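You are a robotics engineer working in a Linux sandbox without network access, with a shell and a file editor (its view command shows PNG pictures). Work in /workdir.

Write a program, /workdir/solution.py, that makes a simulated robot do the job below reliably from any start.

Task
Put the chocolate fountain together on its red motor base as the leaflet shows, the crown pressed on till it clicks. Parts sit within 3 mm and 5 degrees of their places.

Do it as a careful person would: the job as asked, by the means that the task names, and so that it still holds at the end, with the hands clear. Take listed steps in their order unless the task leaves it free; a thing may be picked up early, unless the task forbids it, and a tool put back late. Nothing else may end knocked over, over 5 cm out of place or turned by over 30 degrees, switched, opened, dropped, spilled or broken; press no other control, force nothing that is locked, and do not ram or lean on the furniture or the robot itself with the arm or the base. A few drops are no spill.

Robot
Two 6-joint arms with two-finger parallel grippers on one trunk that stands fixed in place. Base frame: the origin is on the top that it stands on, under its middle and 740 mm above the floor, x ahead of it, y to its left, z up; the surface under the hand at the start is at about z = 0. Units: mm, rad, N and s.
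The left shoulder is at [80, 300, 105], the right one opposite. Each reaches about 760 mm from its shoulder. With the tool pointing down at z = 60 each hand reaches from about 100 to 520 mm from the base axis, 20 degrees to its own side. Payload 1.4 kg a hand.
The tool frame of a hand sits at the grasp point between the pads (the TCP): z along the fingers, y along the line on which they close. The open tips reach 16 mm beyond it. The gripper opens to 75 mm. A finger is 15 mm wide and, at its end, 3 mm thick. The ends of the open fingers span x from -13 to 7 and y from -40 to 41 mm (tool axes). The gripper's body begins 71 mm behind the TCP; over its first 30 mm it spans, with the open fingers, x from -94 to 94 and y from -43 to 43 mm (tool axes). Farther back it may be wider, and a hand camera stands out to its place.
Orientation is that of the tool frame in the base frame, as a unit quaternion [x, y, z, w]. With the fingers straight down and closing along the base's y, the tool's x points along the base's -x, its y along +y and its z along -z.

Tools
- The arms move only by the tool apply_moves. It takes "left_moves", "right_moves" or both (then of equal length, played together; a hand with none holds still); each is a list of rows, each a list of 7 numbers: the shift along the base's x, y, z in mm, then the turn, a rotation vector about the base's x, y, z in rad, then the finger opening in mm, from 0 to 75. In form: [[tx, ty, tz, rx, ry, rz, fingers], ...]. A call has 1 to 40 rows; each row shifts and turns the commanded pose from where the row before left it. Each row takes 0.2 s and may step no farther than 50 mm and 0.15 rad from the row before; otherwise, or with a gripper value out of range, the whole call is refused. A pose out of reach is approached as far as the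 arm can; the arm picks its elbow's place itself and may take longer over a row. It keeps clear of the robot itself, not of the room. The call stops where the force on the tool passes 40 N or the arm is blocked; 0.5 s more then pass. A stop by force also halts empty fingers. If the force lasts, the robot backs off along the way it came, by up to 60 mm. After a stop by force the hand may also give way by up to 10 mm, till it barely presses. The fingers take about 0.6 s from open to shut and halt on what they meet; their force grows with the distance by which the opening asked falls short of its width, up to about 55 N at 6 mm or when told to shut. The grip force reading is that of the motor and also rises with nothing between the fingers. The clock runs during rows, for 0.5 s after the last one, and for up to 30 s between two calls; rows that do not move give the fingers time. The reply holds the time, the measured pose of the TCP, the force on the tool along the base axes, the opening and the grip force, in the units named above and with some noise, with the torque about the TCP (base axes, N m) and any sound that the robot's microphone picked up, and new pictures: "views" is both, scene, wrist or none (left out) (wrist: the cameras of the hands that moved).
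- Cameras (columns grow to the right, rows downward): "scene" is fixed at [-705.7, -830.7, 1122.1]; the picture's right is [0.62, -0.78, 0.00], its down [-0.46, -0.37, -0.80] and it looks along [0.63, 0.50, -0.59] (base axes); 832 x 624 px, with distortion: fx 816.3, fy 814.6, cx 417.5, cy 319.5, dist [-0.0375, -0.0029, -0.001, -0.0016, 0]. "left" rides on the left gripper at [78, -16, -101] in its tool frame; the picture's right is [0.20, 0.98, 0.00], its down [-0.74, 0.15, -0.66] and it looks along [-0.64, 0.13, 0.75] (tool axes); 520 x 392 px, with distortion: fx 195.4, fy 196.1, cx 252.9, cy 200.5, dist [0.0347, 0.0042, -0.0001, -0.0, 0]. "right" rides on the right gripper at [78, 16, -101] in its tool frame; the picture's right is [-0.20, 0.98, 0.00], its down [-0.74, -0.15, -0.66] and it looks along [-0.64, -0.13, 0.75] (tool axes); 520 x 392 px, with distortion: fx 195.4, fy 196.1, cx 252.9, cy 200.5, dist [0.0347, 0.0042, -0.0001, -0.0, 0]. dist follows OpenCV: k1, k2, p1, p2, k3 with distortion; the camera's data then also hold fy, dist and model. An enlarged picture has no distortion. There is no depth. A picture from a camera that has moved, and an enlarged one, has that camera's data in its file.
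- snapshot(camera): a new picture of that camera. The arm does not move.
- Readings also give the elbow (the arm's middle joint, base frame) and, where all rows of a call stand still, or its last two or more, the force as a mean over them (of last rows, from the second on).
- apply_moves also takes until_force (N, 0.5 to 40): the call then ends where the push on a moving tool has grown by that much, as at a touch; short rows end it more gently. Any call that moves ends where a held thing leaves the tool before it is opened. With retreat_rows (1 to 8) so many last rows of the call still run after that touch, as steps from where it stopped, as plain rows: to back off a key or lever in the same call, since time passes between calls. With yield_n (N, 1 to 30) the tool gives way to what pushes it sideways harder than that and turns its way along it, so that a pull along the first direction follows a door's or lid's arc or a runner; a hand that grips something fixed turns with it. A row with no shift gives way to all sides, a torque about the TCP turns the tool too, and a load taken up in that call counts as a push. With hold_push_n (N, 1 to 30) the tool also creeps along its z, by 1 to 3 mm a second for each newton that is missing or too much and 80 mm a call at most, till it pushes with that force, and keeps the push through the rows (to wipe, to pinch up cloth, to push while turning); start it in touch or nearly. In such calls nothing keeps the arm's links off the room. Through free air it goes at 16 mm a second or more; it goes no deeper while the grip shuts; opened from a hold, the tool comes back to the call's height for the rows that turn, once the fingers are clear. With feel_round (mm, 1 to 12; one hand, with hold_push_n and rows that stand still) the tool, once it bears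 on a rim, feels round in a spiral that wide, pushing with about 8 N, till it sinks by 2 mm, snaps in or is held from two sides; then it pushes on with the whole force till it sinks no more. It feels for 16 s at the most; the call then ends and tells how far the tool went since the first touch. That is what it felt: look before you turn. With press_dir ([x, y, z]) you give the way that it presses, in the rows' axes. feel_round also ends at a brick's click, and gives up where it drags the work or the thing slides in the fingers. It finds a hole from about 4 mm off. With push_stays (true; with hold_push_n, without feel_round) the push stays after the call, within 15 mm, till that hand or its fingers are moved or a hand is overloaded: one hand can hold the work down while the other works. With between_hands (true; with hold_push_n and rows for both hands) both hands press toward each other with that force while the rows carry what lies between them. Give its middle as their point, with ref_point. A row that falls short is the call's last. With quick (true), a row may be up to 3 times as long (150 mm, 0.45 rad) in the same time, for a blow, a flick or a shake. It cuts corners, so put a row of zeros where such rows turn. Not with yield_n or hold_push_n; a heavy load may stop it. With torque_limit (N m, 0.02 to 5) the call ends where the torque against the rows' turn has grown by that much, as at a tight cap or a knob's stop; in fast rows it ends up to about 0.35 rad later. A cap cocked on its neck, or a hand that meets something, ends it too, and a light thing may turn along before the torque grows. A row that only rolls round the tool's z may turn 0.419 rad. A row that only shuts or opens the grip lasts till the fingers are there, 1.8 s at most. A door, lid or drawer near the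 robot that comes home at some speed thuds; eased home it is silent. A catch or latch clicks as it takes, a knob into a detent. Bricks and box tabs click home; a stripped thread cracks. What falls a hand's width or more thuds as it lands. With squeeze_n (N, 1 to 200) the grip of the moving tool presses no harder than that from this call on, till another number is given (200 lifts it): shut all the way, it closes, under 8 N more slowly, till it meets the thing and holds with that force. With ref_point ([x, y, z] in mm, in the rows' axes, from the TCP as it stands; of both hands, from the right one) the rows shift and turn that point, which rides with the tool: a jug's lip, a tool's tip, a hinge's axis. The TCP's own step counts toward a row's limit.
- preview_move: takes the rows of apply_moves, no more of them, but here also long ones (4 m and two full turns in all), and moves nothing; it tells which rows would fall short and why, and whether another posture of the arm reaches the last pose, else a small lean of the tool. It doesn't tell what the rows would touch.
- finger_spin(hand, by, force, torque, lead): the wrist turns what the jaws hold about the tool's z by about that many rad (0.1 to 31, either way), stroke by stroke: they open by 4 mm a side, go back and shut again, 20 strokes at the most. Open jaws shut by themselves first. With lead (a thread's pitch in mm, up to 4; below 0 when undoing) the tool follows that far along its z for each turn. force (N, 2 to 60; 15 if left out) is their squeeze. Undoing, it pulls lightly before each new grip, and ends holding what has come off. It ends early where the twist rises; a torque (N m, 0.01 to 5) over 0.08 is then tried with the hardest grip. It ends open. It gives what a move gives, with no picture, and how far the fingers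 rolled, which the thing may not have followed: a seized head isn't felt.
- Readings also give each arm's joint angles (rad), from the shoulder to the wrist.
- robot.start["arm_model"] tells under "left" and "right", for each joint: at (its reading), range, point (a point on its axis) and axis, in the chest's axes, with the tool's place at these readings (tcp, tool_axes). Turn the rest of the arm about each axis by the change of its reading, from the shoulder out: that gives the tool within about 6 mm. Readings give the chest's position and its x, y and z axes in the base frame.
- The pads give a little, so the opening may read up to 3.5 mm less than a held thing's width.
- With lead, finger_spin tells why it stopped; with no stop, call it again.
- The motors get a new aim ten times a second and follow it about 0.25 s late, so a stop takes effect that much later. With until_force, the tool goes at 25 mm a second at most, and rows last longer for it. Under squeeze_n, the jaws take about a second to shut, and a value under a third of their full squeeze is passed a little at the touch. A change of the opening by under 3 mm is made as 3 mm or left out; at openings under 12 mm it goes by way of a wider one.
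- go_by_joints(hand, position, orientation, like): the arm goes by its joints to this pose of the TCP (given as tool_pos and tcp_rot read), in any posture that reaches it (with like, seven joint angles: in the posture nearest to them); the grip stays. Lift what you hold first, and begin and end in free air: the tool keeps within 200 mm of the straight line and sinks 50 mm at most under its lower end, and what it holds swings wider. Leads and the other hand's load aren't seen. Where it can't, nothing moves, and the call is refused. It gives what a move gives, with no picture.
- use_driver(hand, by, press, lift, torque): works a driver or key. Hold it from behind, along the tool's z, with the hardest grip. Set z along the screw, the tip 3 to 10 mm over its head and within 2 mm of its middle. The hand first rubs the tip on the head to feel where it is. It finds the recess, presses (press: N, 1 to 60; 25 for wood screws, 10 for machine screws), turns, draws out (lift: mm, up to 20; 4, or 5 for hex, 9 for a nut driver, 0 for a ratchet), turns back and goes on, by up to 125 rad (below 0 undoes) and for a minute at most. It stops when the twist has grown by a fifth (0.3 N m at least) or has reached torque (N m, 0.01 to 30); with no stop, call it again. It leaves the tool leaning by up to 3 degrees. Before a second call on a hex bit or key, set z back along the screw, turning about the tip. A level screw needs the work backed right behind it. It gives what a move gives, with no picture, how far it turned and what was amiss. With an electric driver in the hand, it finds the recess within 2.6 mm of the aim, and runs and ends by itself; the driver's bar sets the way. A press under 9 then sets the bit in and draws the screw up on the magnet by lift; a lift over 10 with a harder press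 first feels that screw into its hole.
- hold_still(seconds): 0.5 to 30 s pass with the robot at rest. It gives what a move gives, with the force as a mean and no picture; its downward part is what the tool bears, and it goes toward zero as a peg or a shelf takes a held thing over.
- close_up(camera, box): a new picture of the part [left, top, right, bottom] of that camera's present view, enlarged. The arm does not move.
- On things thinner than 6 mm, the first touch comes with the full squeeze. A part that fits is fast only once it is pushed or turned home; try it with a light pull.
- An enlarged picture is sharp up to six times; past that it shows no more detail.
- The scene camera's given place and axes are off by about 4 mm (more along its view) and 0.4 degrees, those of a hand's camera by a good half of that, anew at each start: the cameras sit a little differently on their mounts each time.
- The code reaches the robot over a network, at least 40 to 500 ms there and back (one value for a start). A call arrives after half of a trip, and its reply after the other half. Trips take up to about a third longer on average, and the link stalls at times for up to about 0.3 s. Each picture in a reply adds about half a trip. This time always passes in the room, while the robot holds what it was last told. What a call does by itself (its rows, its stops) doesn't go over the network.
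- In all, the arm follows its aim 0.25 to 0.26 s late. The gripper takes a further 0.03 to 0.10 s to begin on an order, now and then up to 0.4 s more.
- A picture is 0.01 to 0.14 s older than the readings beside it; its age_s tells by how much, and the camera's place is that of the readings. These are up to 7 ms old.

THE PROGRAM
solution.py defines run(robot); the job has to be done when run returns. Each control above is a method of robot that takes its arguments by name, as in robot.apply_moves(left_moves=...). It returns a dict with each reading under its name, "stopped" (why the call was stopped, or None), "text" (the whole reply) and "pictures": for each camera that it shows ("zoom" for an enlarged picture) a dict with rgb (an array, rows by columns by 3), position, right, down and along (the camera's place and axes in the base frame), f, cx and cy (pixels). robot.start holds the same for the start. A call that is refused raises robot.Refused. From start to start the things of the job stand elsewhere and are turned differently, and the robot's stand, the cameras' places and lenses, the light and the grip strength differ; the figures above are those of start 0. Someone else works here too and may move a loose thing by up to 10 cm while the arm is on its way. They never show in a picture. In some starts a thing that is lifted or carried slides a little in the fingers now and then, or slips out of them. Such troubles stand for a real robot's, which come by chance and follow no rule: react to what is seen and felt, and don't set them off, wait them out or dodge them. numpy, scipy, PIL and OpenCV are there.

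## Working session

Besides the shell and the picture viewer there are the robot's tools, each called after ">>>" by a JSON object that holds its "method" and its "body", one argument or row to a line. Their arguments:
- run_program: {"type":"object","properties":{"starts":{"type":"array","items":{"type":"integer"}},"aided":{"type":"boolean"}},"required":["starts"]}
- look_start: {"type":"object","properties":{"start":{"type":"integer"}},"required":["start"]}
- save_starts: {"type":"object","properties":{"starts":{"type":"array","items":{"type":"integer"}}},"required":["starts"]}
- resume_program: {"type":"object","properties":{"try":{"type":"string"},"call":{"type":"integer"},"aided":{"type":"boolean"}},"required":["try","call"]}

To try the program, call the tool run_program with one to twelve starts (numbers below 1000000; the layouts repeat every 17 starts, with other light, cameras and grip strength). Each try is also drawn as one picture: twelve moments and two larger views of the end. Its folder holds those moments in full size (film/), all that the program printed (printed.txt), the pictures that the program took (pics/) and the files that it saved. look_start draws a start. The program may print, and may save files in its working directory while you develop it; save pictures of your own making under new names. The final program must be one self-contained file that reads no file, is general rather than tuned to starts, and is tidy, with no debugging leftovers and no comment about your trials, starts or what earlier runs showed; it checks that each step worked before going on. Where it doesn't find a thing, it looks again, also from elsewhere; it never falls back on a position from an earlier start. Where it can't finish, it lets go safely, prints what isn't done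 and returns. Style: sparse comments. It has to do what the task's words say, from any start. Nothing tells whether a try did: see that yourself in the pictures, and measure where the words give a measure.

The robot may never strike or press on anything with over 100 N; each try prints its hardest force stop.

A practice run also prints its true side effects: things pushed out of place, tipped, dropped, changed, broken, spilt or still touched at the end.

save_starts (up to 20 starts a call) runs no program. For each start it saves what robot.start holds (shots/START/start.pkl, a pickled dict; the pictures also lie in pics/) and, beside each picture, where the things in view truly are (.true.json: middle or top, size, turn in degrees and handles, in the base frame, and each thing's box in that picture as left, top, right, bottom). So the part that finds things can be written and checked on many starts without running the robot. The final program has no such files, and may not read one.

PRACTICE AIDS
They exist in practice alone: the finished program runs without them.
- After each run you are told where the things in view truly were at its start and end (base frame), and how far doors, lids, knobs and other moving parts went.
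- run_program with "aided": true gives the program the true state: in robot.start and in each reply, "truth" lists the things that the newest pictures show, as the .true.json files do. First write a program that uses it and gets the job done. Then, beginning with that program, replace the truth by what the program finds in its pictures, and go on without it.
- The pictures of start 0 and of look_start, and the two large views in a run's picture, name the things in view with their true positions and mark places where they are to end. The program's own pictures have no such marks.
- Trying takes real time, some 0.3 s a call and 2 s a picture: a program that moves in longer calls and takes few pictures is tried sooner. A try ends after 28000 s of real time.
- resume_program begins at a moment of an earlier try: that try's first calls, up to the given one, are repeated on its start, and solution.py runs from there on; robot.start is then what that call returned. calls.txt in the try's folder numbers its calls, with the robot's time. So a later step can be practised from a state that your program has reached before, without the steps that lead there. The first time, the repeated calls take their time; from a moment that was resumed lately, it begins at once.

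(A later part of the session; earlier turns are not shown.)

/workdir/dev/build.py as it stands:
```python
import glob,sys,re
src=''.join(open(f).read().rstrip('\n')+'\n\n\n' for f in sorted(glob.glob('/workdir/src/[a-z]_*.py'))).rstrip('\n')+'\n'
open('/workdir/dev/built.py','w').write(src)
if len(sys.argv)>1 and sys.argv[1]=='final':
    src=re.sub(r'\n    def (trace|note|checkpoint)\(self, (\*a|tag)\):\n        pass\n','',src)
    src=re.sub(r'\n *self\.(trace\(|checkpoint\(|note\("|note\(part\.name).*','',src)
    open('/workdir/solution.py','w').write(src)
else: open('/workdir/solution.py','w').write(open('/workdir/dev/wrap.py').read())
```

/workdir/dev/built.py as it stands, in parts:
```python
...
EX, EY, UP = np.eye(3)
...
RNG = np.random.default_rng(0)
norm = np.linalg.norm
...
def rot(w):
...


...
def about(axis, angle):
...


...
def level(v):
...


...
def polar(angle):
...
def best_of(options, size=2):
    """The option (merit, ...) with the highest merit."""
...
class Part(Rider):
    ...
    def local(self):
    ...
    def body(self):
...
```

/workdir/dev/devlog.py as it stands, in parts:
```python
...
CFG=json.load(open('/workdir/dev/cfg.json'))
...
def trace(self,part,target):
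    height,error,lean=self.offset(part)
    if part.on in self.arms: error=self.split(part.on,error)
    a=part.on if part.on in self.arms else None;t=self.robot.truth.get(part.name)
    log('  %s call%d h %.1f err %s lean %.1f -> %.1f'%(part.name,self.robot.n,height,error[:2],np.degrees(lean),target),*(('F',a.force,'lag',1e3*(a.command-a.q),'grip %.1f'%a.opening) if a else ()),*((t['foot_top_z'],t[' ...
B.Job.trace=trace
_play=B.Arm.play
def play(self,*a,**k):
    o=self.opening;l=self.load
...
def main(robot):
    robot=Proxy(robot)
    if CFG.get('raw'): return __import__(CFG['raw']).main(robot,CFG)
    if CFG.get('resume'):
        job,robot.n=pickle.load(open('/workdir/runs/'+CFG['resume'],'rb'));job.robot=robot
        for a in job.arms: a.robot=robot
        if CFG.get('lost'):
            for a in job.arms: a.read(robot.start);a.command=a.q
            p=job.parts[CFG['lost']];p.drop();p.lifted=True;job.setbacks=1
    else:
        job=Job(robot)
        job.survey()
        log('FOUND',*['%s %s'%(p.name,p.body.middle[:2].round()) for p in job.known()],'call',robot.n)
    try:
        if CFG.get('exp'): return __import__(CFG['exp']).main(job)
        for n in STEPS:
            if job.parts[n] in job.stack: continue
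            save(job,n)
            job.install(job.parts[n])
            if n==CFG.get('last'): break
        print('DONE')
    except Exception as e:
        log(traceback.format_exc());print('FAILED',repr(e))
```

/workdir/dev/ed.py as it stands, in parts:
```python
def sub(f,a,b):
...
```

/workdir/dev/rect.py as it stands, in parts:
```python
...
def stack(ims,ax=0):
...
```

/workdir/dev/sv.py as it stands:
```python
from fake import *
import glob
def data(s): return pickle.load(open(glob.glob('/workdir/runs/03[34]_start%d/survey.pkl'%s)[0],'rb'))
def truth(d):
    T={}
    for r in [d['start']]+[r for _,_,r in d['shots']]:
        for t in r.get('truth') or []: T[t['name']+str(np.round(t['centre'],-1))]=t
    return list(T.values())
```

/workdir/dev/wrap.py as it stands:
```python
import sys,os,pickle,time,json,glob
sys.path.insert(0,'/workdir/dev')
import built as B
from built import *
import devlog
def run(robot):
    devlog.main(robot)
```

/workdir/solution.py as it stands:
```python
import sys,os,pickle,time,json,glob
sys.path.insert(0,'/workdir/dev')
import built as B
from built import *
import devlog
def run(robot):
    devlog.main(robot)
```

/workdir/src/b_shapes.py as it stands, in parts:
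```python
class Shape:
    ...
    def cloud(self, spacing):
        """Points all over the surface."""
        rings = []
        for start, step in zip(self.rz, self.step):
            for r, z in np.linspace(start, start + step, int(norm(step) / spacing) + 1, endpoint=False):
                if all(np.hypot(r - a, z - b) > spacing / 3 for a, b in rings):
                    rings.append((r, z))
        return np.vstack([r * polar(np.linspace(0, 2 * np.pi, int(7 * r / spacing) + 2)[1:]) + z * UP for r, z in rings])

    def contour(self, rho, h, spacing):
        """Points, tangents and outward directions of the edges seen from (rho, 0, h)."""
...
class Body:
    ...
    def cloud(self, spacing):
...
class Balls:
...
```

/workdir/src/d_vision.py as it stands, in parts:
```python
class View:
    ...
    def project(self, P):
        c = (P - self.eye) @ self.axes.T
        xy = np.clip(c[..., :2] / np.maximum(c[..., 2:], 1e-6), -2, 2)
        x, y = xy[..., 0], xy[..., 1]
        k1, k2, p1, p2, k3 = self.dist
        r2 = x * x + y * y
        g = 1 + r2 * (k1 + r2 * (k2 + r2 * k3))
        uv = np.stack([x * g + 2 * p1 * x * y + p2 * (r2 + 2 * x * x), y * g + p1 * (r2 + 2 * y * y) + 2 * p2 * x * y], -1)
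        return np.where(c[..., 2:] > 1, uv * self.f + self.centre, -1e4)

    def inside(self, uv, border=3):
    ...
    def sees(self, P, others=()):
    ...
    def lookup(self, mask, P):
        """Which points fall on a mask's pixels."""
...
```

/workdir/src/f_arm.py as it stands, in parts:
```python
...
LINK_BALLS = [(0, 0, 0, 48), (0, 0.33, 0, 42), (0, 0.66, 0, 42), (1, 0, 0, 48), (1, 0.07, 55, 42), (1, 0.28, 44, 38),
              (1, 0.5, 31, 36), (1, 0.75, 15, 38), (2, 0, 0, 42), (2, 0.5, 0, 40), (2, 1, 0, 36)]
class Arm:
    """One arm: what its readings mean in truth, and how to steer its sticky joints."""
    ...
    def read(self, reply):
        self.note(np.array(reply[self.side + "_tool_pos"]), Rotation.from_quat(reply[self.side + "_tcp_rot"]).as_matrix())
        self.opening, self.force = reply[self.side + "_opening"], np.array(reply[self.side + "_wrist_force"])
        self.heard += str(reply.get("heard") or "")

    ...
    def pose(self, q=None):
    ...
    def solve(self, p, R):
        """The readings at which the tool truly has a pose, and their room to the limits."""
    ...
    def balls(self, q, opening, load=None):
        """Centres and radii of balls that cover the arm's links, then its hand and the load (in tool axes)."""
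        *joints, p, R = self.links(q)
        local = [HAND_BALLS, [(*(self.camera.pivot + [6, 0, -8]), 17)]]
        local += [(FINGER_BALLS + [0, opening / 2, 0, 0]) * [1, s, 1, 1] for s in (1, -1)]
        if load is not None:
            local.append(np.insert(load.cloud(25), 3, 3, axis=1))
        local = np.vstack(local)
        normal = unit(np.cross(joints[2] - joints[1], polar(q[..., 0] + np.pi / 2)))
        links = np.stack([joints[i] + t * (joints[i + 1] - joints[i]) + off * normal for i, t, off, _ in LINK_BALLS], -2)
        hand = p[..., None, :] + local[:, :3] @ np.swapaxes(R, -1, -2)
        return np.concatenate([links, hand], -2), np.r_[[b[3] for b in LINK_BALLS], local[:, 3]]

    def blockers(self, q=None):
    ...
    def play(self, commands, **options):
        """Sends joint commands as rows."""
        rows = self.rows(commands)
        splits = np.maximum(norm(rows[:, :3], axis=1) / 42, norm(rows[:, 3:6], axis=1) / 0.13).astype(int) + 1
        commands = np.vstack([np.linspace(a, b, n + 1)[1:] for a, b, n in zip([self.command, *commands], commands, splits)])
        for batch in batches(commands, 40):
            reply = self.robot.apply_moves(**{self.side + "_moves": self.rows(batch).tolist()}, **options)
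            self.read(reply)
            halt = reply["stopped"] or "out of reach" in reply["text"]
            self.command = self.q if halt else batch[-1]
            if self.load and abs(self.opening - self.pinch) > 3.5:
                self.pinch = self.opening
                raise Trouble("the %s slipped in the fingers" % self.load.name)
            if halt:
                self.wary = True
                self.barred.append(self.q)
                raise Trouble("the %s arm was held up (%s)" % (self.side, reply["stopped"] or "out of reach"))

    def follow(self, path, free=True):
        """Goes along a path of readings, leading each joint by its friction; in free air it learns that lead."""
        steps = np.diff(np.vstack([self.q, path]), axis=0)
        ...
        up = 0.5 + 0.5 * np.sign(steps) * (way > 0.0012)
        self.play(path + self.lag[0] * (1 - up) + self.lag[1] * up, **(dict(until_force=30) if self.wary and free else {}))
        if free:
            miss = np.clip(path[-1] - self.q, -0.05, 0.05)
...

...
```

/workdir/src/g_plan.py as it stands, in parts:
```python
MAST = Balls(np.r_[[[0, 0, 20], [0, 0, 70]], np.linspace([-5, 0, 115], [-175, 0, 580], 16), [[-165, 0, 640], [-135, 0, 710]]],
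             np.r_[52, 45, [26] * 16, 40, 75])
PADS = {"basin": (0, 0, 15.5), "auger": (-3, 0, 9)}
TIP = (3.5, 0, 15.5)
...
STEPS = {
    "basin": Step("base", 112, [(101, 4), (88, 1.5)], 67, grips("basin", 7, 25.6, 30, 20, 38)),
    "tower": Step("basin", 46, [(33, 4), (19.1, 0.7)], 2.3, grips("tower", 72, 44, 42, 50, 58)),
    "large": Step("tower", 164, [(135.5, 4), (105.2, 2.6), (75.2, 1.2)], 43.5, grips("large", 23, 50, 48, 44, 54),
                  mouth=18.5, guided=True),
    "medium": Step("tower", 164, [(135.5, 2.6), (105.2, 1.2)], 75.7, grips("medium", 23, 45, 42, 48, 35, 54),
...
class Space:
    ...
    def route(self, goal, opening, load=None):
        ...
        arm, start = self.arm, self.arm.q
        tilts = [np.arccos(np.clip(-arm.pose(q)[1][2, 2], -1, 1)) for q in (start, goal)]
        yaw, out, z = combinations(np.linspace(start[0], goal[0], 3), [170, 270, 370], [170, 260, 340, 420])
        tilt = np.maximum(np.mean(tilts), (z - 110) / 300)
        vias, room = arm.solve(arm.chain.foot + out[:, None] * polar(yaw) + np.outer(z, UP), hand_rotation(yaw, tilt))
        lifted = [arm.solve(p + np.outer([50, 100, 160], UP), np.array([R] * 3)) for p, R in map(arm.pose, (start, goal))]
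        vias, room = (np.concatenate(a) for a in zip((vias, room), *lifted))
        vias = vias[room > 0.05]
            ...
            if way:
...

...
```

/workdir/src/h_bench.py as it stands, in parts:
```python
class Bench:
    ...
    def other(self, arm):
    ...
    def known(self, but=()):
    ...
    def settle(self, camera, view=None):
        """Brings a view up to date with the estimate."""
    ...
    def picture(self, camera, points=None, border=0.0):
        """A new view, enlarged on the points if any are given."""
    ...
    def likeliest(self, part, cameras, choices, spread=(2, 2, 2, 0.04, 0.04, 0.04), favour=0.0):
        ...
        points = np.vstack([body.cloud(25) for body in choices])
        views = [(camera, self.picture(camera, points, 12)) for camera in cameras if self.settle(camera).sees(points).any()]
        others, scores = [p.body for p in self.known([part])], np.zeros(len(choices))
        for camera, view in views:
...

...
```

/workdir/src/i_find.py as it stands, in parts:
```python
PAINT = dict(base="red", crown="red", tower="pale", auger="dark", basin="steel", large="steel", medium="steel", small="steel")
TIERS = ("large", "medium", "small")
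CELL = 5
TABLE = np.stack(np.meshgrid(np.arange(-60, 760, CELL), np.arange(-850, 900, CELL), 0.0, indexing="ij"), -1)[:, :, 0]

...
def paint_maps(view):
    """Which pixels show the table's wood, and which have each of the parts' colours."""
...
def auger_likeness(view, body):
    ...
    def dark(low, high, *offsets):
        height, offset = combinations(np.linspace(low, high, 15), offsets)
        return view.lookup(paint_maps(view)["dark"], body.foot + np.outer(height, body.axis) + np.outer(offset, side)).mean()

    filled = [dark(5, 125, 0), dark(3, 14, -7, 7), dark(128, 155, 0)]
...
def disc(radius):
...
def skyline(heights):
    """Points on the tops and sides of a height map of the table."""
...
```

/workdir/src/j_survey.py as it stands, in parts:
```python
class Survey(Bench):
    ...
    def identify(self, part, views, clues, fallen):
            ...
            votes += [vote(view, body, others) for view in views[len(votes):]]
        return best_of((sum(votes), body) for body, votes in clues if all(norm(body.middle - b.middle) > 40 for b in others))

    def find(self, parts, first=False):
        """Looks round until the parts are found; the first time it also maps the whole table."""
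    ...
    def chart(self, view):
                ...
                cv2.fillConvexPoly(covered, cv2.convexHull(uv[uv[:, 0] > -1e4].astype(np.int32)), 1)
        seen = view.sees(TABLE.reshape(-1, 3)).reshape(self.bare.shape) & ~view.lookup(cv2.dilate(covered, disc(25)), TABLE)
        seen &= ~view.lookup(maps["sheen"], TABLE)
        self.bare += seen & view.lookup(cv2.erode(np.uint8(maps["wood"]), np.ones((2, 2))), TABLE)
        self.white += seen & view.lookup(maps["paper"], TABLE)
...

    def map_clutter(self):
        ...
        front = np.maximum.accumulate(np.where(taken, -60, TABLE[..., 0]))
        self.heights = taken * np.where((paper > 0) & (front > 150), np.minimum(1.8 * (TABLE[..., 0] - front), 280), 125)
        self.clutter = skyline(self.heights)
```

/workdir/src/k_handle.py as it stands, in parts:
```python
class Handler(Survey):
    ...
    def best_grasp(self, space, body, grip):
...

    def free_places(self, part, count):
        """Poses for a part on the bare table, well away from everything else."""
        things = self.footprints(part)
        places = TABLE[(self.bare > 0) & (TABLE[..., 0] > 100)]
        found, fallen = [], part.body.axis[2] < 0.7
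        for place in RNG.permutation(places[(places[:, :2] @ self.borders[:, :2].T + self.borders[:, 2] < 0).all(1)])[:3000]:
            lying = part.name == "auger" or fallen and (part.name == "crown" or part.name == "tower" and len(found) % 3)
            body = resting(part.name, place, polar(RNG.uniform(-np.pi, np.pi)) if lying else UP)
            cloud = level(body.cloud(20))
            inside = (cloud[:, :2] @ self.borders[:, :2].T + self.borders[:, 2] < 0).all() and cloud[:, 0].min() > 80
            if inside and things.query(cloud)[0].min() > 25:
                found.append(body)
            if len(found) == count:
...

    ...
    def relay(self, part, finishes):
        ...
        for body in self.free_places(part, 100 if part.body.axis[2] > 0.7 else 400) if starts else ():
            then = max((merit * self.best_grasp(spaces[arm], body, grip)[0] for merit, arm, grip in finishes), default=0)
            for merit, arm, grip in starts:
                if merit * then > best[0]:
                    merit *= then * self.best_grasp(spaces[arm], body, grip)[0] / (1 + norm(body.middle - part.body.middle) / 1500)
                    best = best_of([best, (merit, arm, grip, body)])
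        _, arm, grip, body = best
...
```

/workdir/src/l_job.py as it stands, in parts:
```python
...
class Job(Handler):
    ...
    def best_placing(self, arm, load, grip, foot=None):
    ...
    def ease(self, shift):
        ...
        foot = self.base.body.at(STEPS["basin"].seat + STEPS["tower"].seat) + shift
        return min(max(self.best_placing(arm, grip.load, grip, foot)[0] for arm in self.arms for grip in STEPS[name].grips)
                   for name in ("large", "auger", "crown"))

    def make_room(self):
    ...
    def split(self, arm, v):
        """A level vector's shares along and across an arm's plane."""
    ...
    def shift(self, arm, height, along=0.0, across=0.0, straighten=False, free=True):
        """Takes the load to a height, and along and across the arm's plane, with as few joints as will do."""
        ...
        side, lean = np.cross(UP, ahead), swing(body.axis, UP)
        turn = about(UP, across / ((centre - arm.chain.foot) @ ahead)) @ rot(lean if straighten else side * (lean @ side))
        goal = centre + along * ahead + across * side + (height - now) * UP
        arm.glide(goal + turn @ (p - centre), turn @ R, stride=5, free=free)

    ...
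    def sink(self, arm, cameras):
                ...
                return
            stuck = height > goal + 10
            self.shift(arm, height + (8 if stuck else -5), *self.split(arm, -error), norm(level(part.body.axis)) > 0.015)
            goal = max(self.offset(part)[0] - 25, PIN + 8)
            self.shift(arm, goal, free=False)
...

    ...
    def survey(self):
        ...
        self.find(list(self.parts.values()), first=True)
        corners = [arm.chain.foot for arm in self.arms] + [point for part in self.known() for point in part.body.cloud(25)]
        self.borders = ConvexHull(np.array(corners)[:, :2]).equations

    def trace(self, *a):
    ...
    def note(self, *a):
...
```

```bash
cd /workdir; for s in 105 99; do grep "  small call" runs/054_start$s/log.txt | sed 's/ F .*grip/ g/' | cut -c1-100; echo; done
```

```text
  small call288 h 161.3 err [-0.7  0.7] lean 0.6 -> 135.5 g 38.6 [231.0, 264.0] 0
  small call291 h 138.9 err [-1.4  0.8] lean 0.4 -> 135.5 g 38.6 [207.0, 241.0] 0
  small call294 h 139.0 err [-1.3  0.8] lean 0.3 -> 135.5 g 38.6 [208.0, 241.0] 0
  small call297 h 138.2 err [0.4 0.9] lean 0.4 -> 135.5 g 38.6 [206.0, 240.0] 0
  small call300 h 138.7 err [-0.6  0.4] lean 0.2 -> 135.5 g 38.6 [207.0, 240.0] 0
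  small call301 h 135.8 err [1.8 0.1] lean 1.7 -> -135.5 g 38.6 [205.0, 238.0] 0
  small call304 h 137.2 err [-1.1 -0.9] lean 1.3 -> 135.5 g 38.6 [205.0, 240.0] 2
  small call307 h 137.6 err [-0.7 -0.7] lean 0.2 -> 135.5 g 38.6 [206.0, 240.0] 0
  small call310 h 137.6 err [-0.7 -0.7] lean 0.3 -> 135.5 g 38.6 [206.0, 240.0] 0
  small call313 h 137.6 err [-1.6  0.3] lean 0.0 -> 135.5 g 38.6 [206.0, 240.0] 0
  small call314 h 135.7 err [-0.5  0.5] lean 1.4 -> -135.5 g 38.6 [203.0, 239.0] 2
  small call317 h 137.4 err [-0.6  0.1] lean 0.4 -> 135.5 g 38.6 [206.0, 239.0] 0
  small call320 h 138.3 err [ 0.4 -0.8] lean 0.3 -> 135.5 g 38.6 [207.0, 240.0] 0
  small call323 h 138.1 err [0.1 0.1] lean 0.5 -> 135.5 g 38.6 [206.0, 240.0] 0
  small call324 h 136.0 err [1.6 0.1] lean 1.5 -> -135.5 g 38.6 [204.0, 239.0] 1
  small call327 h 137.4 err [-2.   0.3] lean 1.6 -> 135.5 g 38.6 [204.0, 241.0] 2
  small call330 h 138.4 err [-3.1  0.5] lean 0.5 -> 135.5 g 38.6 [207.0, 241.0] 1
  small call333 h 138.5 err [-2.  -0.1] lean 0.4 -> 135.5 g 38.6 [207.0, 241.0] 0
  small call336 h 138.6 err [-1.9  1. ] lean 0.4 -> 135.5 g 38.6 [207.0, 241.0] 0
  small call337 h 135.9 err [-0.7  1.1] lean 1.3 -> -135.5 g 38.6 [204.0, 239.0] 2
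  small call340 h 138.1 err [-1.4  1. ] lean 0.4 -> 135.5 g 38.6 [206.0, 240.0] 1
  small call343 h 139.8 err [0.3 0.5] lean 0.5 -> 135.5 g 38.6 [208.0, 242.0] 1
  small call346 h 139.5 err [ 0.4 -0.5] lean 0.4 -> 135.5 g 38.6 [208.0, 242.0] 1
  small call347 h 136.4 err [2.3 0.8] lean 1.5 -> -135.5 g 38.6 [205.0, 239.0] 1
  small call350 h 137.3 err [-1.9 -1. ] lean 1.2 -> 135.5 g 38.6 [205.0, 240.0] 1
  small call353 h 137.7 err [-1.4 -0.8] lean 0.4 -> 135.5 g 38.6 [206.0, 240.0] 0
  small call356 h 138.1 err [-1.5 -0.6] lean 0.3 -> 135.5 g 38.6 [207.0, 240.0] 0
  small call359 h 138.0 err [-1.4 -0.6] lean 0.3 -> 135.5 g 38.6 [206.0, 240.0] 0
  small call360 h 129.9 err [-0.4 -1.2] lean 0.0 -> -135.5 g 38.6 [199.0, 232.0] 0
  small call363 h 106.4 err [ 0.5 -0.5] lean 0.1 -> 0.0 g 38.6 [175.0, 208.0] 0
  small call369 h 106.1 err [0.7 0.1] lean 0.2 -> -1.0 [175.0, 208.0] 0

  small call283 h 165.2 err [-0.6  0.1] lean 0.4 -> 135.5 g 38.7 [234.0, 267.0] 0
  small call287 h 139.4 err [-1.1 -1.7] lean 0.5 -> 135.5 g 38.7 [208.0, 242.0] 1
  small call291 h 138.2 err [-0.3  1.2] lean 0.4 -> 135.5 g 38.7 [208.0, 242.0] 1
  small call295 h 139.5 err [-1.1  0.9] lean 0.6 -> 135.5 g 38.7 [208.0, 242.0] 1
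  small call299 h 137.5 err [-0.3 -0.4] lean 0.7 -> 135.5 g 38.7 [208.0, 241.0] 1
  small call300 h 135.5 err [ 2.  -0.1] lean 1.9 -> -135.5 g 38.7 [204.0, 239.0] 1
  small call304 h 139.7 err [-0.3  0.6] lean 0.7 -> 135.5 g 38.7 [208.0, 243.0] 1
  small call308 h 138.8 err [0.2 0.3] lean 0.7 -> 135.5 g 38.7 [207.0, 242.0] 1
  small call312 h 139.0 err [-1.1  1. ] lean 0.7 -> 135.5 g 38.7 [208.0, 242.0] 1
  small call316 h 138.5 err [-0.9  0.4] lean 0.8 -> 135.5 g 38.7 [207.0, 241.0] 1
  small call317 h 134.9 err [ 1.3 -0.5] lean 1.8 -> -135.5 g 38.7 [203.0, 241.0] 3
  small call321 h 138.7 err [-0.8 -1.3] lean 0.9 -> 135.5 g 38.7 [207.0, 242.0] 1
  small call325 h 137.9 err [-0.2 -1.1] lean 0.8 -> 135.5 g 38.7 [207.0, 241.0] 1
  small call329 h 138.1 err [-0.1  0.4] lean 1.0 -> 135.5 g 38.7 [207.0, 241.0] 1
  small call330 h 135.6 err [2.2 0.4] lean 2.0 -> -135.5 g 38.6 [205.0, 239.0] 1
  small call334 h 138.2 err [-2.  1.] lean 1.2 -> 135.5 g 38.6 [207.0, 242.0] 1
  small call338 h 139.1 err [0.2 1.2] lean 0.4 -> 135.5 g 38.6 [208.0, 242.0] 0
  small call342 h 138.7 err [-1.6  2.3] lean 0.7 -> 135.5 g 38.6 [207.0, 241.0] 1
  small call346 h 139.1 err [-1.9  0.8] lean 0.5 -> 135.5 g 38.6 [208.0, 241.0] 1
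  small call347 h 135.3 err [-0.5  0.8] lean 1.8 -> -135.5 g 38.6 [203.0, 241.0] 2
  small call351 h 137.1 err [0.2 0.7] lean 0.5 -> 135.5 g 38.6 [206.0, 240.0] 1
  small call355 h 138.5 err [-0.7  0.1] lean 0.5 -> 135.5 g 38.7 [207.0, 241.0] 1
  small call359 h 138.2 err [-0.2 -0. ] lean 0.4 -> 135.5 g 38.6 [207.0, 241.0] 1
  small call363 h 138.5 err [-0.3 -0.6] lean 0.7 -> 135.5 g 38.6 [207.0, 241.0] 1
  small call364 h 135.6 err [ 0.7 -0.7] lean 1.7 -> -135.5 g 38.6 [205.0, 239.0] 1
  small call368 h 137.7 err [-2.1 -1.1] lean 1.5 -> 135.5 g 38.6 [206.0, 241.0] 1
  small call372 h 138.1 err [-0.7 -0.1] lean 0.8 -> 135.5 g 38.6 [207.0, 241.0] 1
  small call373 h 131.7 err [-0.5 -0.7] lean 0.9 -> -135.5 g 38.6 [200.0, 236.0] 1
  small call377 h 105.2 err [-0.3  1.2] lean 0.7 -> 0.0 g 38.6 [175.0, 209.0] 1
  small call385 h 105.7 err [-0.   0.5] lean 0.1 -> -1.0 [175.0, 208.0] 0
```

```bash
cd /workdir; awk 'length>120 {print FILENAME":"FNR": "length}' src/*.py; cat dev/ed.py; python -m pyflakes --version 2>&1 | head -1; python -m pycodestyle --version 2>&1 | head -1
```

```text
src/b_shapes.py:20: 121
src/d_vision.py:23: 123
src/f_arm.py:30: 122
src/f_arm.py:82: 121
src/f_arm.py:102: 124
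src/f_arm.py:121: 123
src/g_plan.py:1: 126
src/g_plan.py:117: 122
src/h_bench.py:104: 124
src/i_find.py:1: 126
src/i_find.py:46: 125
src/j_survey.py:71: 125
src/j_survey.py:116: 124
src/j_survey.py:132: 121
src/k_handle.py:141: 125
src/k_handle.py:185: 121
src/k_handle.py:188: 131
src/l_job.py:51: 123
src/l_job.py:152: 122
src/l_job.py:226: 121
src/l_job.py:420: 123
def sub(f,a,b):
    f='/workdir/src/'+f if '/' not in f else f
    s=open(f).read();assert s.count(a)==1,(f,a,s.count(a));open(f,'w').write(s.replace(a,b))
python3.13: No module named pyflakes
python3.13: No module named pycodestyle
```

```bash
cd /workdir/dev; cat > /tmp/e1.py <<'EOF'
from ed import sub
sub('b_shapes.py','''        return np.vstack([r * polar(np.linspace(0, 2 * np.pi, int(7 * r / spacing) + 2)[1:]) + z * UP for r, z in rings])
''','''        return np.vstack([r * polar(np.linspace(0, 2 * np.pi, int(7 * r / spacing) + 2)[1:]) + z * UP
                          for r, z in rings])
''')
sub('d_vision.py','''        uv = np.stack([x * g + 2 * p1 * x * y + p2 * (r2 + 2 * x * x), y * g + p1 * (r2 + 2 * y * y) + 2 * p2 * x * y], -1)
''','''        uv = np.stack([x * g + 2 * p1 * x * y + p2 * (r2 + 2 * x * x),
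                       y * g + p1 * (r2 + 2 * y * y) + 2 * p2 * x * y], -1)
''')
sub('f_arm.py','''        self.note(np.array(reply[self.side + "_tool_pos"]), Rotation.from_quat(reply[self.side + "_tcp_rot"]).as_matrix())
        self.opening, self.force = reply[self.side + "_opening"], np.array(reply[self.side + "_wrist_force"])
''','''        position, turn, self.opening = (reply[self.side + key] for key in ("_tool_pos", "_tcp_rot", "_opening"))
        self.note(np.array(position), Rotation.from_quat(turn).as_matrix())
''')
sub('f_arm.py','''        links = np.stack([joints[i] + t * (joints[i + 1] - joints[i]) + off * normal for i, t, off, _ in LINK_BALLS], -2)
        hand = p[..., None, :] + local[:, :3] @ np.swapaxes(R, -1, -2)
        return np.concatenate([links, hand], -2), np.r_[[b[3] for b in LINK_BALLS], local[:, 3]]
''','''        links = [joints[i] + t * (joints[i + 1] - joints[i]) + off * normal for i, t, off, _ in LINK_BALLS]
        hand = p[..., None, :] + local[:, :3] @ np.swapaxes(R, -1, -2)
        return np.concatenate([np.stack(links, -2), hand], -2), np.r_[[b[3] for b in LINK_BALLS], local[:, 3]]
''')
sub('f_arm.py','''        commands = np.vstack([np.linspace(a, b, n + 1)[1:] for a, b, n in zip([self.command, *commands], commands, splits)])
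''','''        stretches = zip([self.command, *commands], commands, splits)
        commands = np.vstack([np.linspace(a, b, n + 1)[1:] for a, b, n in stretches])
''')
sub('f_arm.py','''        self.play(path + self.lag[0] * (1 - up) + self.lag[1] * up, **(dict(until_force=30) if self.wary and free else {}))
''','''        guard = dict(until_force=30) if self.wary and free else {}
        self.play(path + self.lag[0] * (1 - up) + self.lag[1] * up, **guard)
''')
sub('g_plan.py','''MAST = Balls(np.r_[[[0, 0, 20], [0, 0, 70]], np.linspace([-5, 0, 115], [-175, 0, 580], 16), [[-165, 0, 640], [-135, 0, 710]]],
             np.r_[52, 45, [26] * 16, 40, 75])
''','''MAST = Balls(np.vstack([(0, 0, 20), (0, 0, 70), np.linspace((-5, 0, 115), (-175, 0, 580), 16), (-165, 0, 640),
                        (-135, 0, 710)]), np.r_[52, 45, [26] * 16, 40, 75])
''')
sub('g_plan.py','''        lifted = [arm.solve(p + np.outer([50, 100, 160], UP), np.array([R] * 3)) for p, R in map(arm.pose, (start, goal))]
''','''        lifted = [arm.solve(p + np.outer([50, 100, 160], UP), np.array([R] * 3)) for p, R in poses]
''')
sub('g_plan.py','''        tilts = [np.arccos(np.clip(-arm.pose(q)[1][2, 2], -1, 1)) for q in (start, goal)]
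''','''        poses = [arm.pose(start), arm.pose(goal)]
        tilts = [np.arccos(np.clip(-R[2, 2], -1, 1)) for _, R in poses]
''')
sub('h_bench.py','''        views = [(camera, self.picture(camera, points, 12)) for camera in cameras if self.settle(camera).sees(points).any()]
''','''        cameras = [camera for camera in cameras if self.settle(camera).sees(points).any()]
        views = [(camera, self.picture(camera, points, 12)) for camera in cameras]
''')
sub('i_find.py','''PAINT = dict(base="red", crown="red", tower="pale", auger="dark", basin="steel", large="steel", medium="steel", small="steel")
TIERS = ("large", "medium", "small")
''','''TIERS = ("large", "medium", "small")
PAINT = dict(base="red", crown="red", tower="pale", auger="dark", basin="steel", **dict.fromkeys(TIERS, "steel"))
''')
sub('i_find.py','''        return view.lookup(paint_maps(view)["dark"], body.foot + np.outer(height, body.axis) + np.outer(offset, side)).mean()
''','''        points = body.foot + np.outer(height, body.axis) + np.outer(offset, side)
        return view.lookup(paint_maps(view)["dark"], points).mean()
''')
sub('j_survey.py','''        return best_of((sum(votes), body) for body, votes in clues if all(norm(body.middle - b.middle) > 40 for b in others))
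''','''        return best_of((sum(votes), body) for body, votes in clues
                       if all(norm(body.middle - other.middle) > 40 for other in others))
''')
sub('j_survey.py','''        seen = view.sees(TABLE.reshape(-1, 3)).reshape(self.bare.shape) & ~view.lookup(cv2.dilate(covered, disc(25)), TABLE)
        seen &= ~view.lookup(maps["sheen"], TABLE)
''','''        seen = view.sees(TABLE.reshape(-1, 3)).reshape(self.bare.shape)
        seen &= ~view.lookup(cv2.dilate(covered, disc(25)), TABLE) & ~view.lookup(maps["sheen"], TABLE)
''')
sub('j_survey.py','''        self.heights = taken * np.where((paper > 0) & (front > 150), np.minimum(1.8 * (TABLE[..., 0] - front), 280), 125)
        self.clutter = skyline(self.heights)
''','''        slope = np.minimum(1.8 * (TABLE[..., 0] - front), 280)
        self.clutter = skyline(taken * np.where((paper > 0) & (front > 150), slope, 125))
''')
sub('k_handle.py','''        found, fallen = [], part.body.axis[2] < 0.7
        for place in RNG.permutation(places[(places[:, :2] @ self.borders[:, :2].T + self.borders[:, 2] < 0).all(1)])[:3000]:
''','''        found, fallen = [], part.body.axis[2] < 0.7
        for place in RNG.permutation(places[self.in_work_area(places)])[:3000]:
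''')
sub('k_handle.py','''            inside = (cloud[:, :2] @ self.borders[:, :2].T + self.borders[:, 2] < 0).all() and cloud[:, 0].min() > 80
            if inside and things.query(cloud)[0].min() > 25:
''','''            if self.in_work_area(cloud).all() and cloud[:, 0].min() > 80 and things.query(cloud)[0].min() > 25:
''')
sub('k_handle.py','''    def free_places(self, part, count):
''','''    def in_work_area(self, points):
        return (points[:, :2] @ self.borders[:, :2].T + self.borders[:, 2] < 0).all(1)

    def free_places(self, part, count):
''')
sub('k_handle.py','''            then = max((merit * self.best_grasp(spaces[arm], body, grip)[0] for merit, arm, grip in finishes), default=0)
            for merit, arm, grip in starts:
                if merit * then > best[0]:
                    merit *= then * self.best_grasp(spaces[arm], body, grip)[0] / (1 + norm(body.middle - part.body.middle) / 1500)
''','''            then = max([0] + [merit * self.best_grasp(spaces[arm], body, grip)[0] for merit, arm, grip in finishes])
            then /= 1 + norm(body.middle - part.body.middle) / 1500
            for merit, arm, grip in starts:
                if merit * then > best[0]:
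                    merit *= then * self.best_grasp(spaces[arm], body, grip)[0]
''')
sub('l_job.py','''        return min(max(self.best_placing(arm, grip.load, grip, foot)[0] for arm in self.arms for grip in STEPS[name].grips)
                   for name in ("large", "auger", "crown"))
''','''        return min(max(self.best_placing(arm, grip.load, grip, foot)[0] for arm in self.arms for grip in step.grips)
                   for step in (STEPS["large"], STEPS["auger"], STEPS["crown"]))
''')
sub('l_job.py','''        turn = about(UP, across / ((centre - arm.chain.foot) @ ahead)) @ rot(lean if straighten else side * (lean @ side))
''','''        yaw = across / ((centre - arm.chain.foot) @ ahead)
        turn = about(UP, yaw) @ rot(lean if straighten else side * (lean @ side))
''')
sub('l_job.py','''            stuck = height > goal + 10
            self.shift(arm, height + (8 if stuck else -5), *self.split(arm, -error), norm(level(part.body.axis)) > 0.015)
''','''            stuck, leaning = height > goal + 10, norm(level(part.body.axis)) > 0.015
            self.shift(arm, height + (8 if stuck else -5), *self.split(arm, -error), leaning)
''')
sub('l_job.py','''        corners = [arm.chain.foot for arm in self.arms] + [point for part in self.known() for point in part.body.cloud(25)]
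        self.borders = ConvexHull(np.array(corners)[:, :2]).equations
''','''        corners = np.vstack([arm.chain.foot for arm in self.arms] + [part.body.cloud(25) for part in self.known()])
        self.borders = ConvexHull(corners[:, :2]).equations
''')
sub('/workdir/dev/devlog.py',"*(('F',a.force,'lag'","*(('F',getattr(a,'force',None),'lag'")
sub('/workdir/dev/devlog.py',"_play=B.Arm.play\n","_read=B.Arm.read\ndef read(self,reply):\n    _read(self,reply);self.force=np.array(reply[self.side+'_wrist_force'])\nB.Arm.read=read\n_play=B.Arm.play\n")
sub('/workdir/dev/devlog.py',"        for a in job.arms: a.robot=robot\n        if CFG","        for a in job.arms: a.robot=robot;a.barred=getattr(a,'barred',[])\n        job.base=job.parts['base']\n        if CFG")
EOF
PYTHONPATH=. python /tmp/e1.py; cd ..; awk 'length>120 {print FILENAME":"FNR": "length}' src/*.py; grep -n "heights\|\.force" src/*.py dev/dry*.py dev/s5.py dev/fake.py | cut -c1-150; python dev/build.py
```

```text
src/i_find.py:121:def skyline(heights):
src/i_find.py:123:    heights, places = cv2.dilate(heights, np.ones((2, 2)))[::2, ::2], TABLE[::2, ::2]
src/i_find.py:124:    floor = cv2.erode(heights, np.ones((3, 3)))
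src/i_find.py:125:    return np.vstack([(places + (heights - drop)[..., None] * UP)[(heights - drop >= floor) & (heights > drop)]
dev/s5.py:26:    im=np.dstack([job.heights*.9]*3).astype(np.uint8);im[(job.heights==0)&(job.bare>0)]=(0,70,0)
```

```bash
cd /workdir/dev; cat s5.py; cat par.sh; cat > unused.py <<'EOF'
import ast,sys,collections
src=open('/workdir/solution.py').read();t=ast.parse(src)
loads=collections.Counter()
for n in ast.walk(t):
    if isinstance(n,ast.Name) and isinstance(n.ctx,ast.Load): loads[n.id]+=1
    if isinstance(n,ast.Attribute) and isinstance(n.ctx,ast.Load): loads[n.attr]+=1
for n in ast.walk(t):
    if isinstance(n,(ast.FunctionDef,ast.ClassDef)) and not loads[n.name] and not n.name.startswith('__'): print('unused def',n.name)
    if isinstance(n,ast.Attribute) and isinstance(n.ctx,ast.Store) and not loads[n.attr]: print('unused attr',n.attr,n.lineno)
    if isinstance(n,ast.FunctionDef):
        st={m.id for m in ast.walk(n) if isinstance(m,ast.Name) and isinstance(m.ctx,ast.Store)}|{a.arg for a in n.args.args}
        ld={m.id for m in ast.walk(n) if isinstance(m,ast.Name) and isinstance(m.ctx,ast.Load)}
        for v in st-ld-{'_','self'}: print('unused local',n.name,v)
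for n in t.body:
    if isinstance(n,ast.Assign):
        for m in ast.walk(n):
            if isinstance(m,ast.Name) and isinstance(m.ctx,ast.Store) and not loads[m.id]: print('unused global',m.id)
EOF
python build.py final; python unused.py; wc ../solution.py; python build.py; (time ./par.sh dry.py $(seq 17 33)) 2>&1 | cut -c1-160 | tail -22
```

```text
from sv import *
def replay(s):
    d=data(s);job=Job(type('R',(),dict(start=d['start'])))
    def outlooks(yaws,stance):
        S=d['shots']
        if len(yaws)>3: return
        for k in (0,3,2,1,6,5,4):
            n,q,r=S[k]
            for a,x in zip(job.arms,q): a.note(*a.chain.forward(x))
            cam=job.scene if n=='scene' else job.arms[n=='right'].camera
            yield cam,job.settle(cam,cam.read(d['zoom']['pictures']['zoom'] if n=='scene' else r['pictures'][n]))
            job.hist.append(len(job.known()))
        for a in job.arms: a.note(*pose(d['start'],a.side))
        yield job.scene,job.settle(job.scene,job.scene.read(d['start']['pictures']['scene']))
        job.hist.append(len(job.known()))
    job.outlooks=outlooks;job.hist=[]
    _rev=job.review;job.rev=[]
    def rev(c,v): job.rev.append(_rev(c,v));return job.rev[-1]
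    job.review=rev
    job.find(list(job.parts.values()),True)
    return job,d
if __name__=='__main__':
  for s in [int(a) for a in sys.argv[1:]]:
    t0=time.time();job,d=replay(s);T=truth_bodies(truth(d))
    print(s,job.hist,''.join(str(int(r)) for r in job.rev),' '.join('%s %s'%(n[:4],'%.0f%s'%(norm(p.body.middle-T[n].middle),'!'*int(p.body.axis@T[n].axis<.99)) if p.guess else 'NONE') for n,p in job.parts.items()),len(job.clutter),'%.0fs'%(time.time()-t0),flush=True)
    im=np.dstack([job.heights*.9]*3).astype(np.uint8);im[(job.heights==0)&(job.bare>0)]=(0,70,0)
    px=lambda P:np.rint((P[:,1::-1]-[-850,-60])/5).astype(int)
    for t in truth(d):
        if t['name'] in NAMES: continue
        c=np.array(t['centre']);g=np.array([(1,1,0),(1,-1,0),(-1,-1,0),(-1,1,0)])*t['size']/2@about(UP,rad(t['yaw'])).T+c
        cv2.polylines(im,[px(g)],True,(255,0,0))
    for p in job.known():
        for u in px(p.body.cloud(8)): im[u[1],u[0]]=(0,160,255)
    Image.fromarray(im[::-1,::-1]).save('/workdir/pics/map%d.png'%s)
#!/bin/bash
# par.sh script args... : split args over two procs
s=$1;shift;a=();b=();i=0
for x in "$@"; do if ((i++%2)); then b+=($x); else a+=($x); fi; done
export OMP_NUM_THREADS=1 OPENBLAS_NUM_THREADS=1
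python $s ${a[@]} >/tmp/pa.txt 2>&1 & python $s ${b[@]} >/tmp/pb.txt 2>&1; wait; cat /tmp/pa.txt /tmp/pb.txt | sort -s -n -k1,1
 1960 12030 96083 ../solution.py
17 bas:l30(0.8)/r34,270,h60,d12 tow:r58(1.0)/r-42,225,h-45,d12 lar:l48(1.0)/r96,225,h75,d12 med:l48(1.0)/r34,224,h60,d12 sma:l42(0.8)/r96,225,h75,d12 aug:l-90(0
18 bas:l30(0.9)/r89,269,h120,d12S tow:l42(0.7)/r89,270,h120,d12S lar:l48(0.9)/r100,270,h105,d12 med:l35(0.6)/r100,270,h105,d12 sma:l42(1.0)/r100,270,h105,d12 au
19 bas:l20(0.8)/r64,270,h75,d12 tow:l42(1.0)/r15,225,h75,d12 lar:l48(0.8)/r64,270,h75,d12 med:l42(1.0)/r64,270,h75,d12 sma:l42(0.9)/r64,270,h75,d12 aug:l90(0.5)
20 bas:l20(0.8)/r-38,270,h45,d24 tow:r42(1.0)/r58,224,h-30,d12S lar:l44(0.7)/r-21,225,h45,d12 med:r42(0.8)/r21,224,h-45,d12 sma:r42(1.0)/r-2,225,h-60,d12 aug:l8
21 bas:l30(0.9)/r-3,269,h60,d12 tow:r50(1.0)/r0,225,h-30,d36S lar:l48(1.0)/r10,225,h75,d12 med:l48(1.0)/r-3,225,h60,d12 sma:r54(0.7)/r-43,225,h-45,d12S aug:l80(
22 bas:l30(0.8)/r34,270,h75,d12 tow:l42(0.9)/r33,225,h75,d12 lar:l48(0.9)/r11,224,h75,d12 med:l42(1.0)/r-2,270,h60,d12 sma:l42(1.0)/r11,224,h75,d12 aug:l90(0.4)
23 bas:l30(0.8)/r35,269,h75,d12 tow:r58(0.9)/r-30,224,h-30,d24 lar:r35(0.9)> lar:l48(0.8)/r12,225,h75,d12 med:l42(1.0)/r-0,270,h60,d12 sma:l42(1.0)/r12,225,h75,
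24 bas:r30(0.9)/r30,270,h-45,d12S tow:r42(0.9)/r-64,270,h-75,d12S lar:r48(0.7)/r-6,225,h-60,d12 med:l48(0.8)/r27,224,h45,d12S sma:r42(1.0)/r-6,225,h-60,d12 aug:
25 bas:l30(0.8)/r64,270,h75,d12 tow:l42(0.4)/r15,224,h75,d12 lar:l48(0.9)/r64,270,h75,d12 med:l42(1.0)/r64,270,h75,d12 sma:l42(1.0)/r64,270,h75,d12 aug:l-90(0.5
26 bas:l20(0.8)/r1,269,h60,d24S tow:r42(1.0)/r-59,225,h-60,d12S lar:l48(0.8)/r1,225,h60,d12 med:l42(1.0)/r1,225,h60,d12 sma:l42(1.0)/r1,225,h60,d12 aug:l90(0.7)
27 bas:l20(0.9)/r63,269,h90,d12 tow:l42(1.0)/r38,225,h90,d12 lar:l44(0.8)/r3,270,h75,d12 med:l42(1.0)/r3,224,h75,d12 sma:l42(1.0)/r3,224,h75,d12 aug:l90(0.7)> a
28 bas:l20(0.8)/r64,270,h90,d12 tow:r58(1.0)/r-68,190,h-60,d12 lar:l44(0.7)/r99,225,h105,d12 med:l42(1.0)/r5,225,h75,d12 sma:r35(0.9)> sma:l42(1.0)/r5,225,h75,d
29 bas:l20(0.8)/r5,269,h60,d12 tow:r42(1.0)/r1,270,h-30,d24 lar:l48(0.8)/r39,224,h75,d12 med:l42(0.9)/r4,224,h60,d12 sma:l42(1.0)/r4,224,h60,d12 aug:l90(0.4)/r-
30 bas:r30(0.8)/r-16,270,h-75,d12S tow:r42(1.0)/r-36,225,h-75,d12 lar:l20(0.9)> lar:r48(1.0)/r-36,225,h-75,d12 med:r20(0.9)> med:r42(1.0)/r-2,270,h-60,d12 sma:r
31 bas:l20(0.9)/r65,270,h90,d12S tow:l42(0.8)/r65,269,h90,d12S lar:l44(0.9)/r100,225,h105,d12 med:l42(0.9)/r-31,270,h60,d12S sma:l42(1.0)/r5,225,h75,d12 aug:l-7
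32 bas:l30(0.8)/r4,270,h60,d12 tow:r50(1.0)/r-7,270,h-30,d24 lar:l48(0.9)/r39,224,h75,d12 med:l42(1.0)/r4,224,h60,d12 sma:l42(1.0)/r17,225,h75,d12 aug:l-90(0.5)
33 bas:r30(0.9)/r5,270,h-60,d12S tow:r42(0.4)/r5,270,h-60,d12S lar:r6(0.5)> lar:l48(0.8)/r-14,225,h45,d12 med:r42(1.0)/r62,225,h-45,d12S sma:r42(0.8)/r4,225,h-6

real	3m0.189s
user	5m35.439s
sys	0m10.542s
```

```bash
cd /workdir; sed -i 's/^def replay(s):/import built as _B\n_sky=_B.skyline\ndef _s(h): _B.Job.heights=h;return _sky(h)\n_B.skyline=_s\ndef replay(s):/' dev/s5.py; cp -r src dev/bak/src_055; python dev/build.py final; cp solution.py dev/bak/solution_055.py; grep -n "trace\|checkpoint\|open(\|pickle\|print" solution.py; python -c "import solution"
```

```text
1469:    def footprints(self, but):
1477:        things = self.footprints(part)
1593:        things, cloud = self.footprints(self.base), level(self.base.body.cloud(20))
1647:            merit[i] *= self.whim() * free / np.trace(np.linalg.inv(info)[:2, :2]) ** 0.8
1956:        print("The fountain is put together and its crown has clicked.")
1960:        print("Stopped, because %s. Not put on: %s." % (trouble, ", ".join(left) or "nothing"))
```

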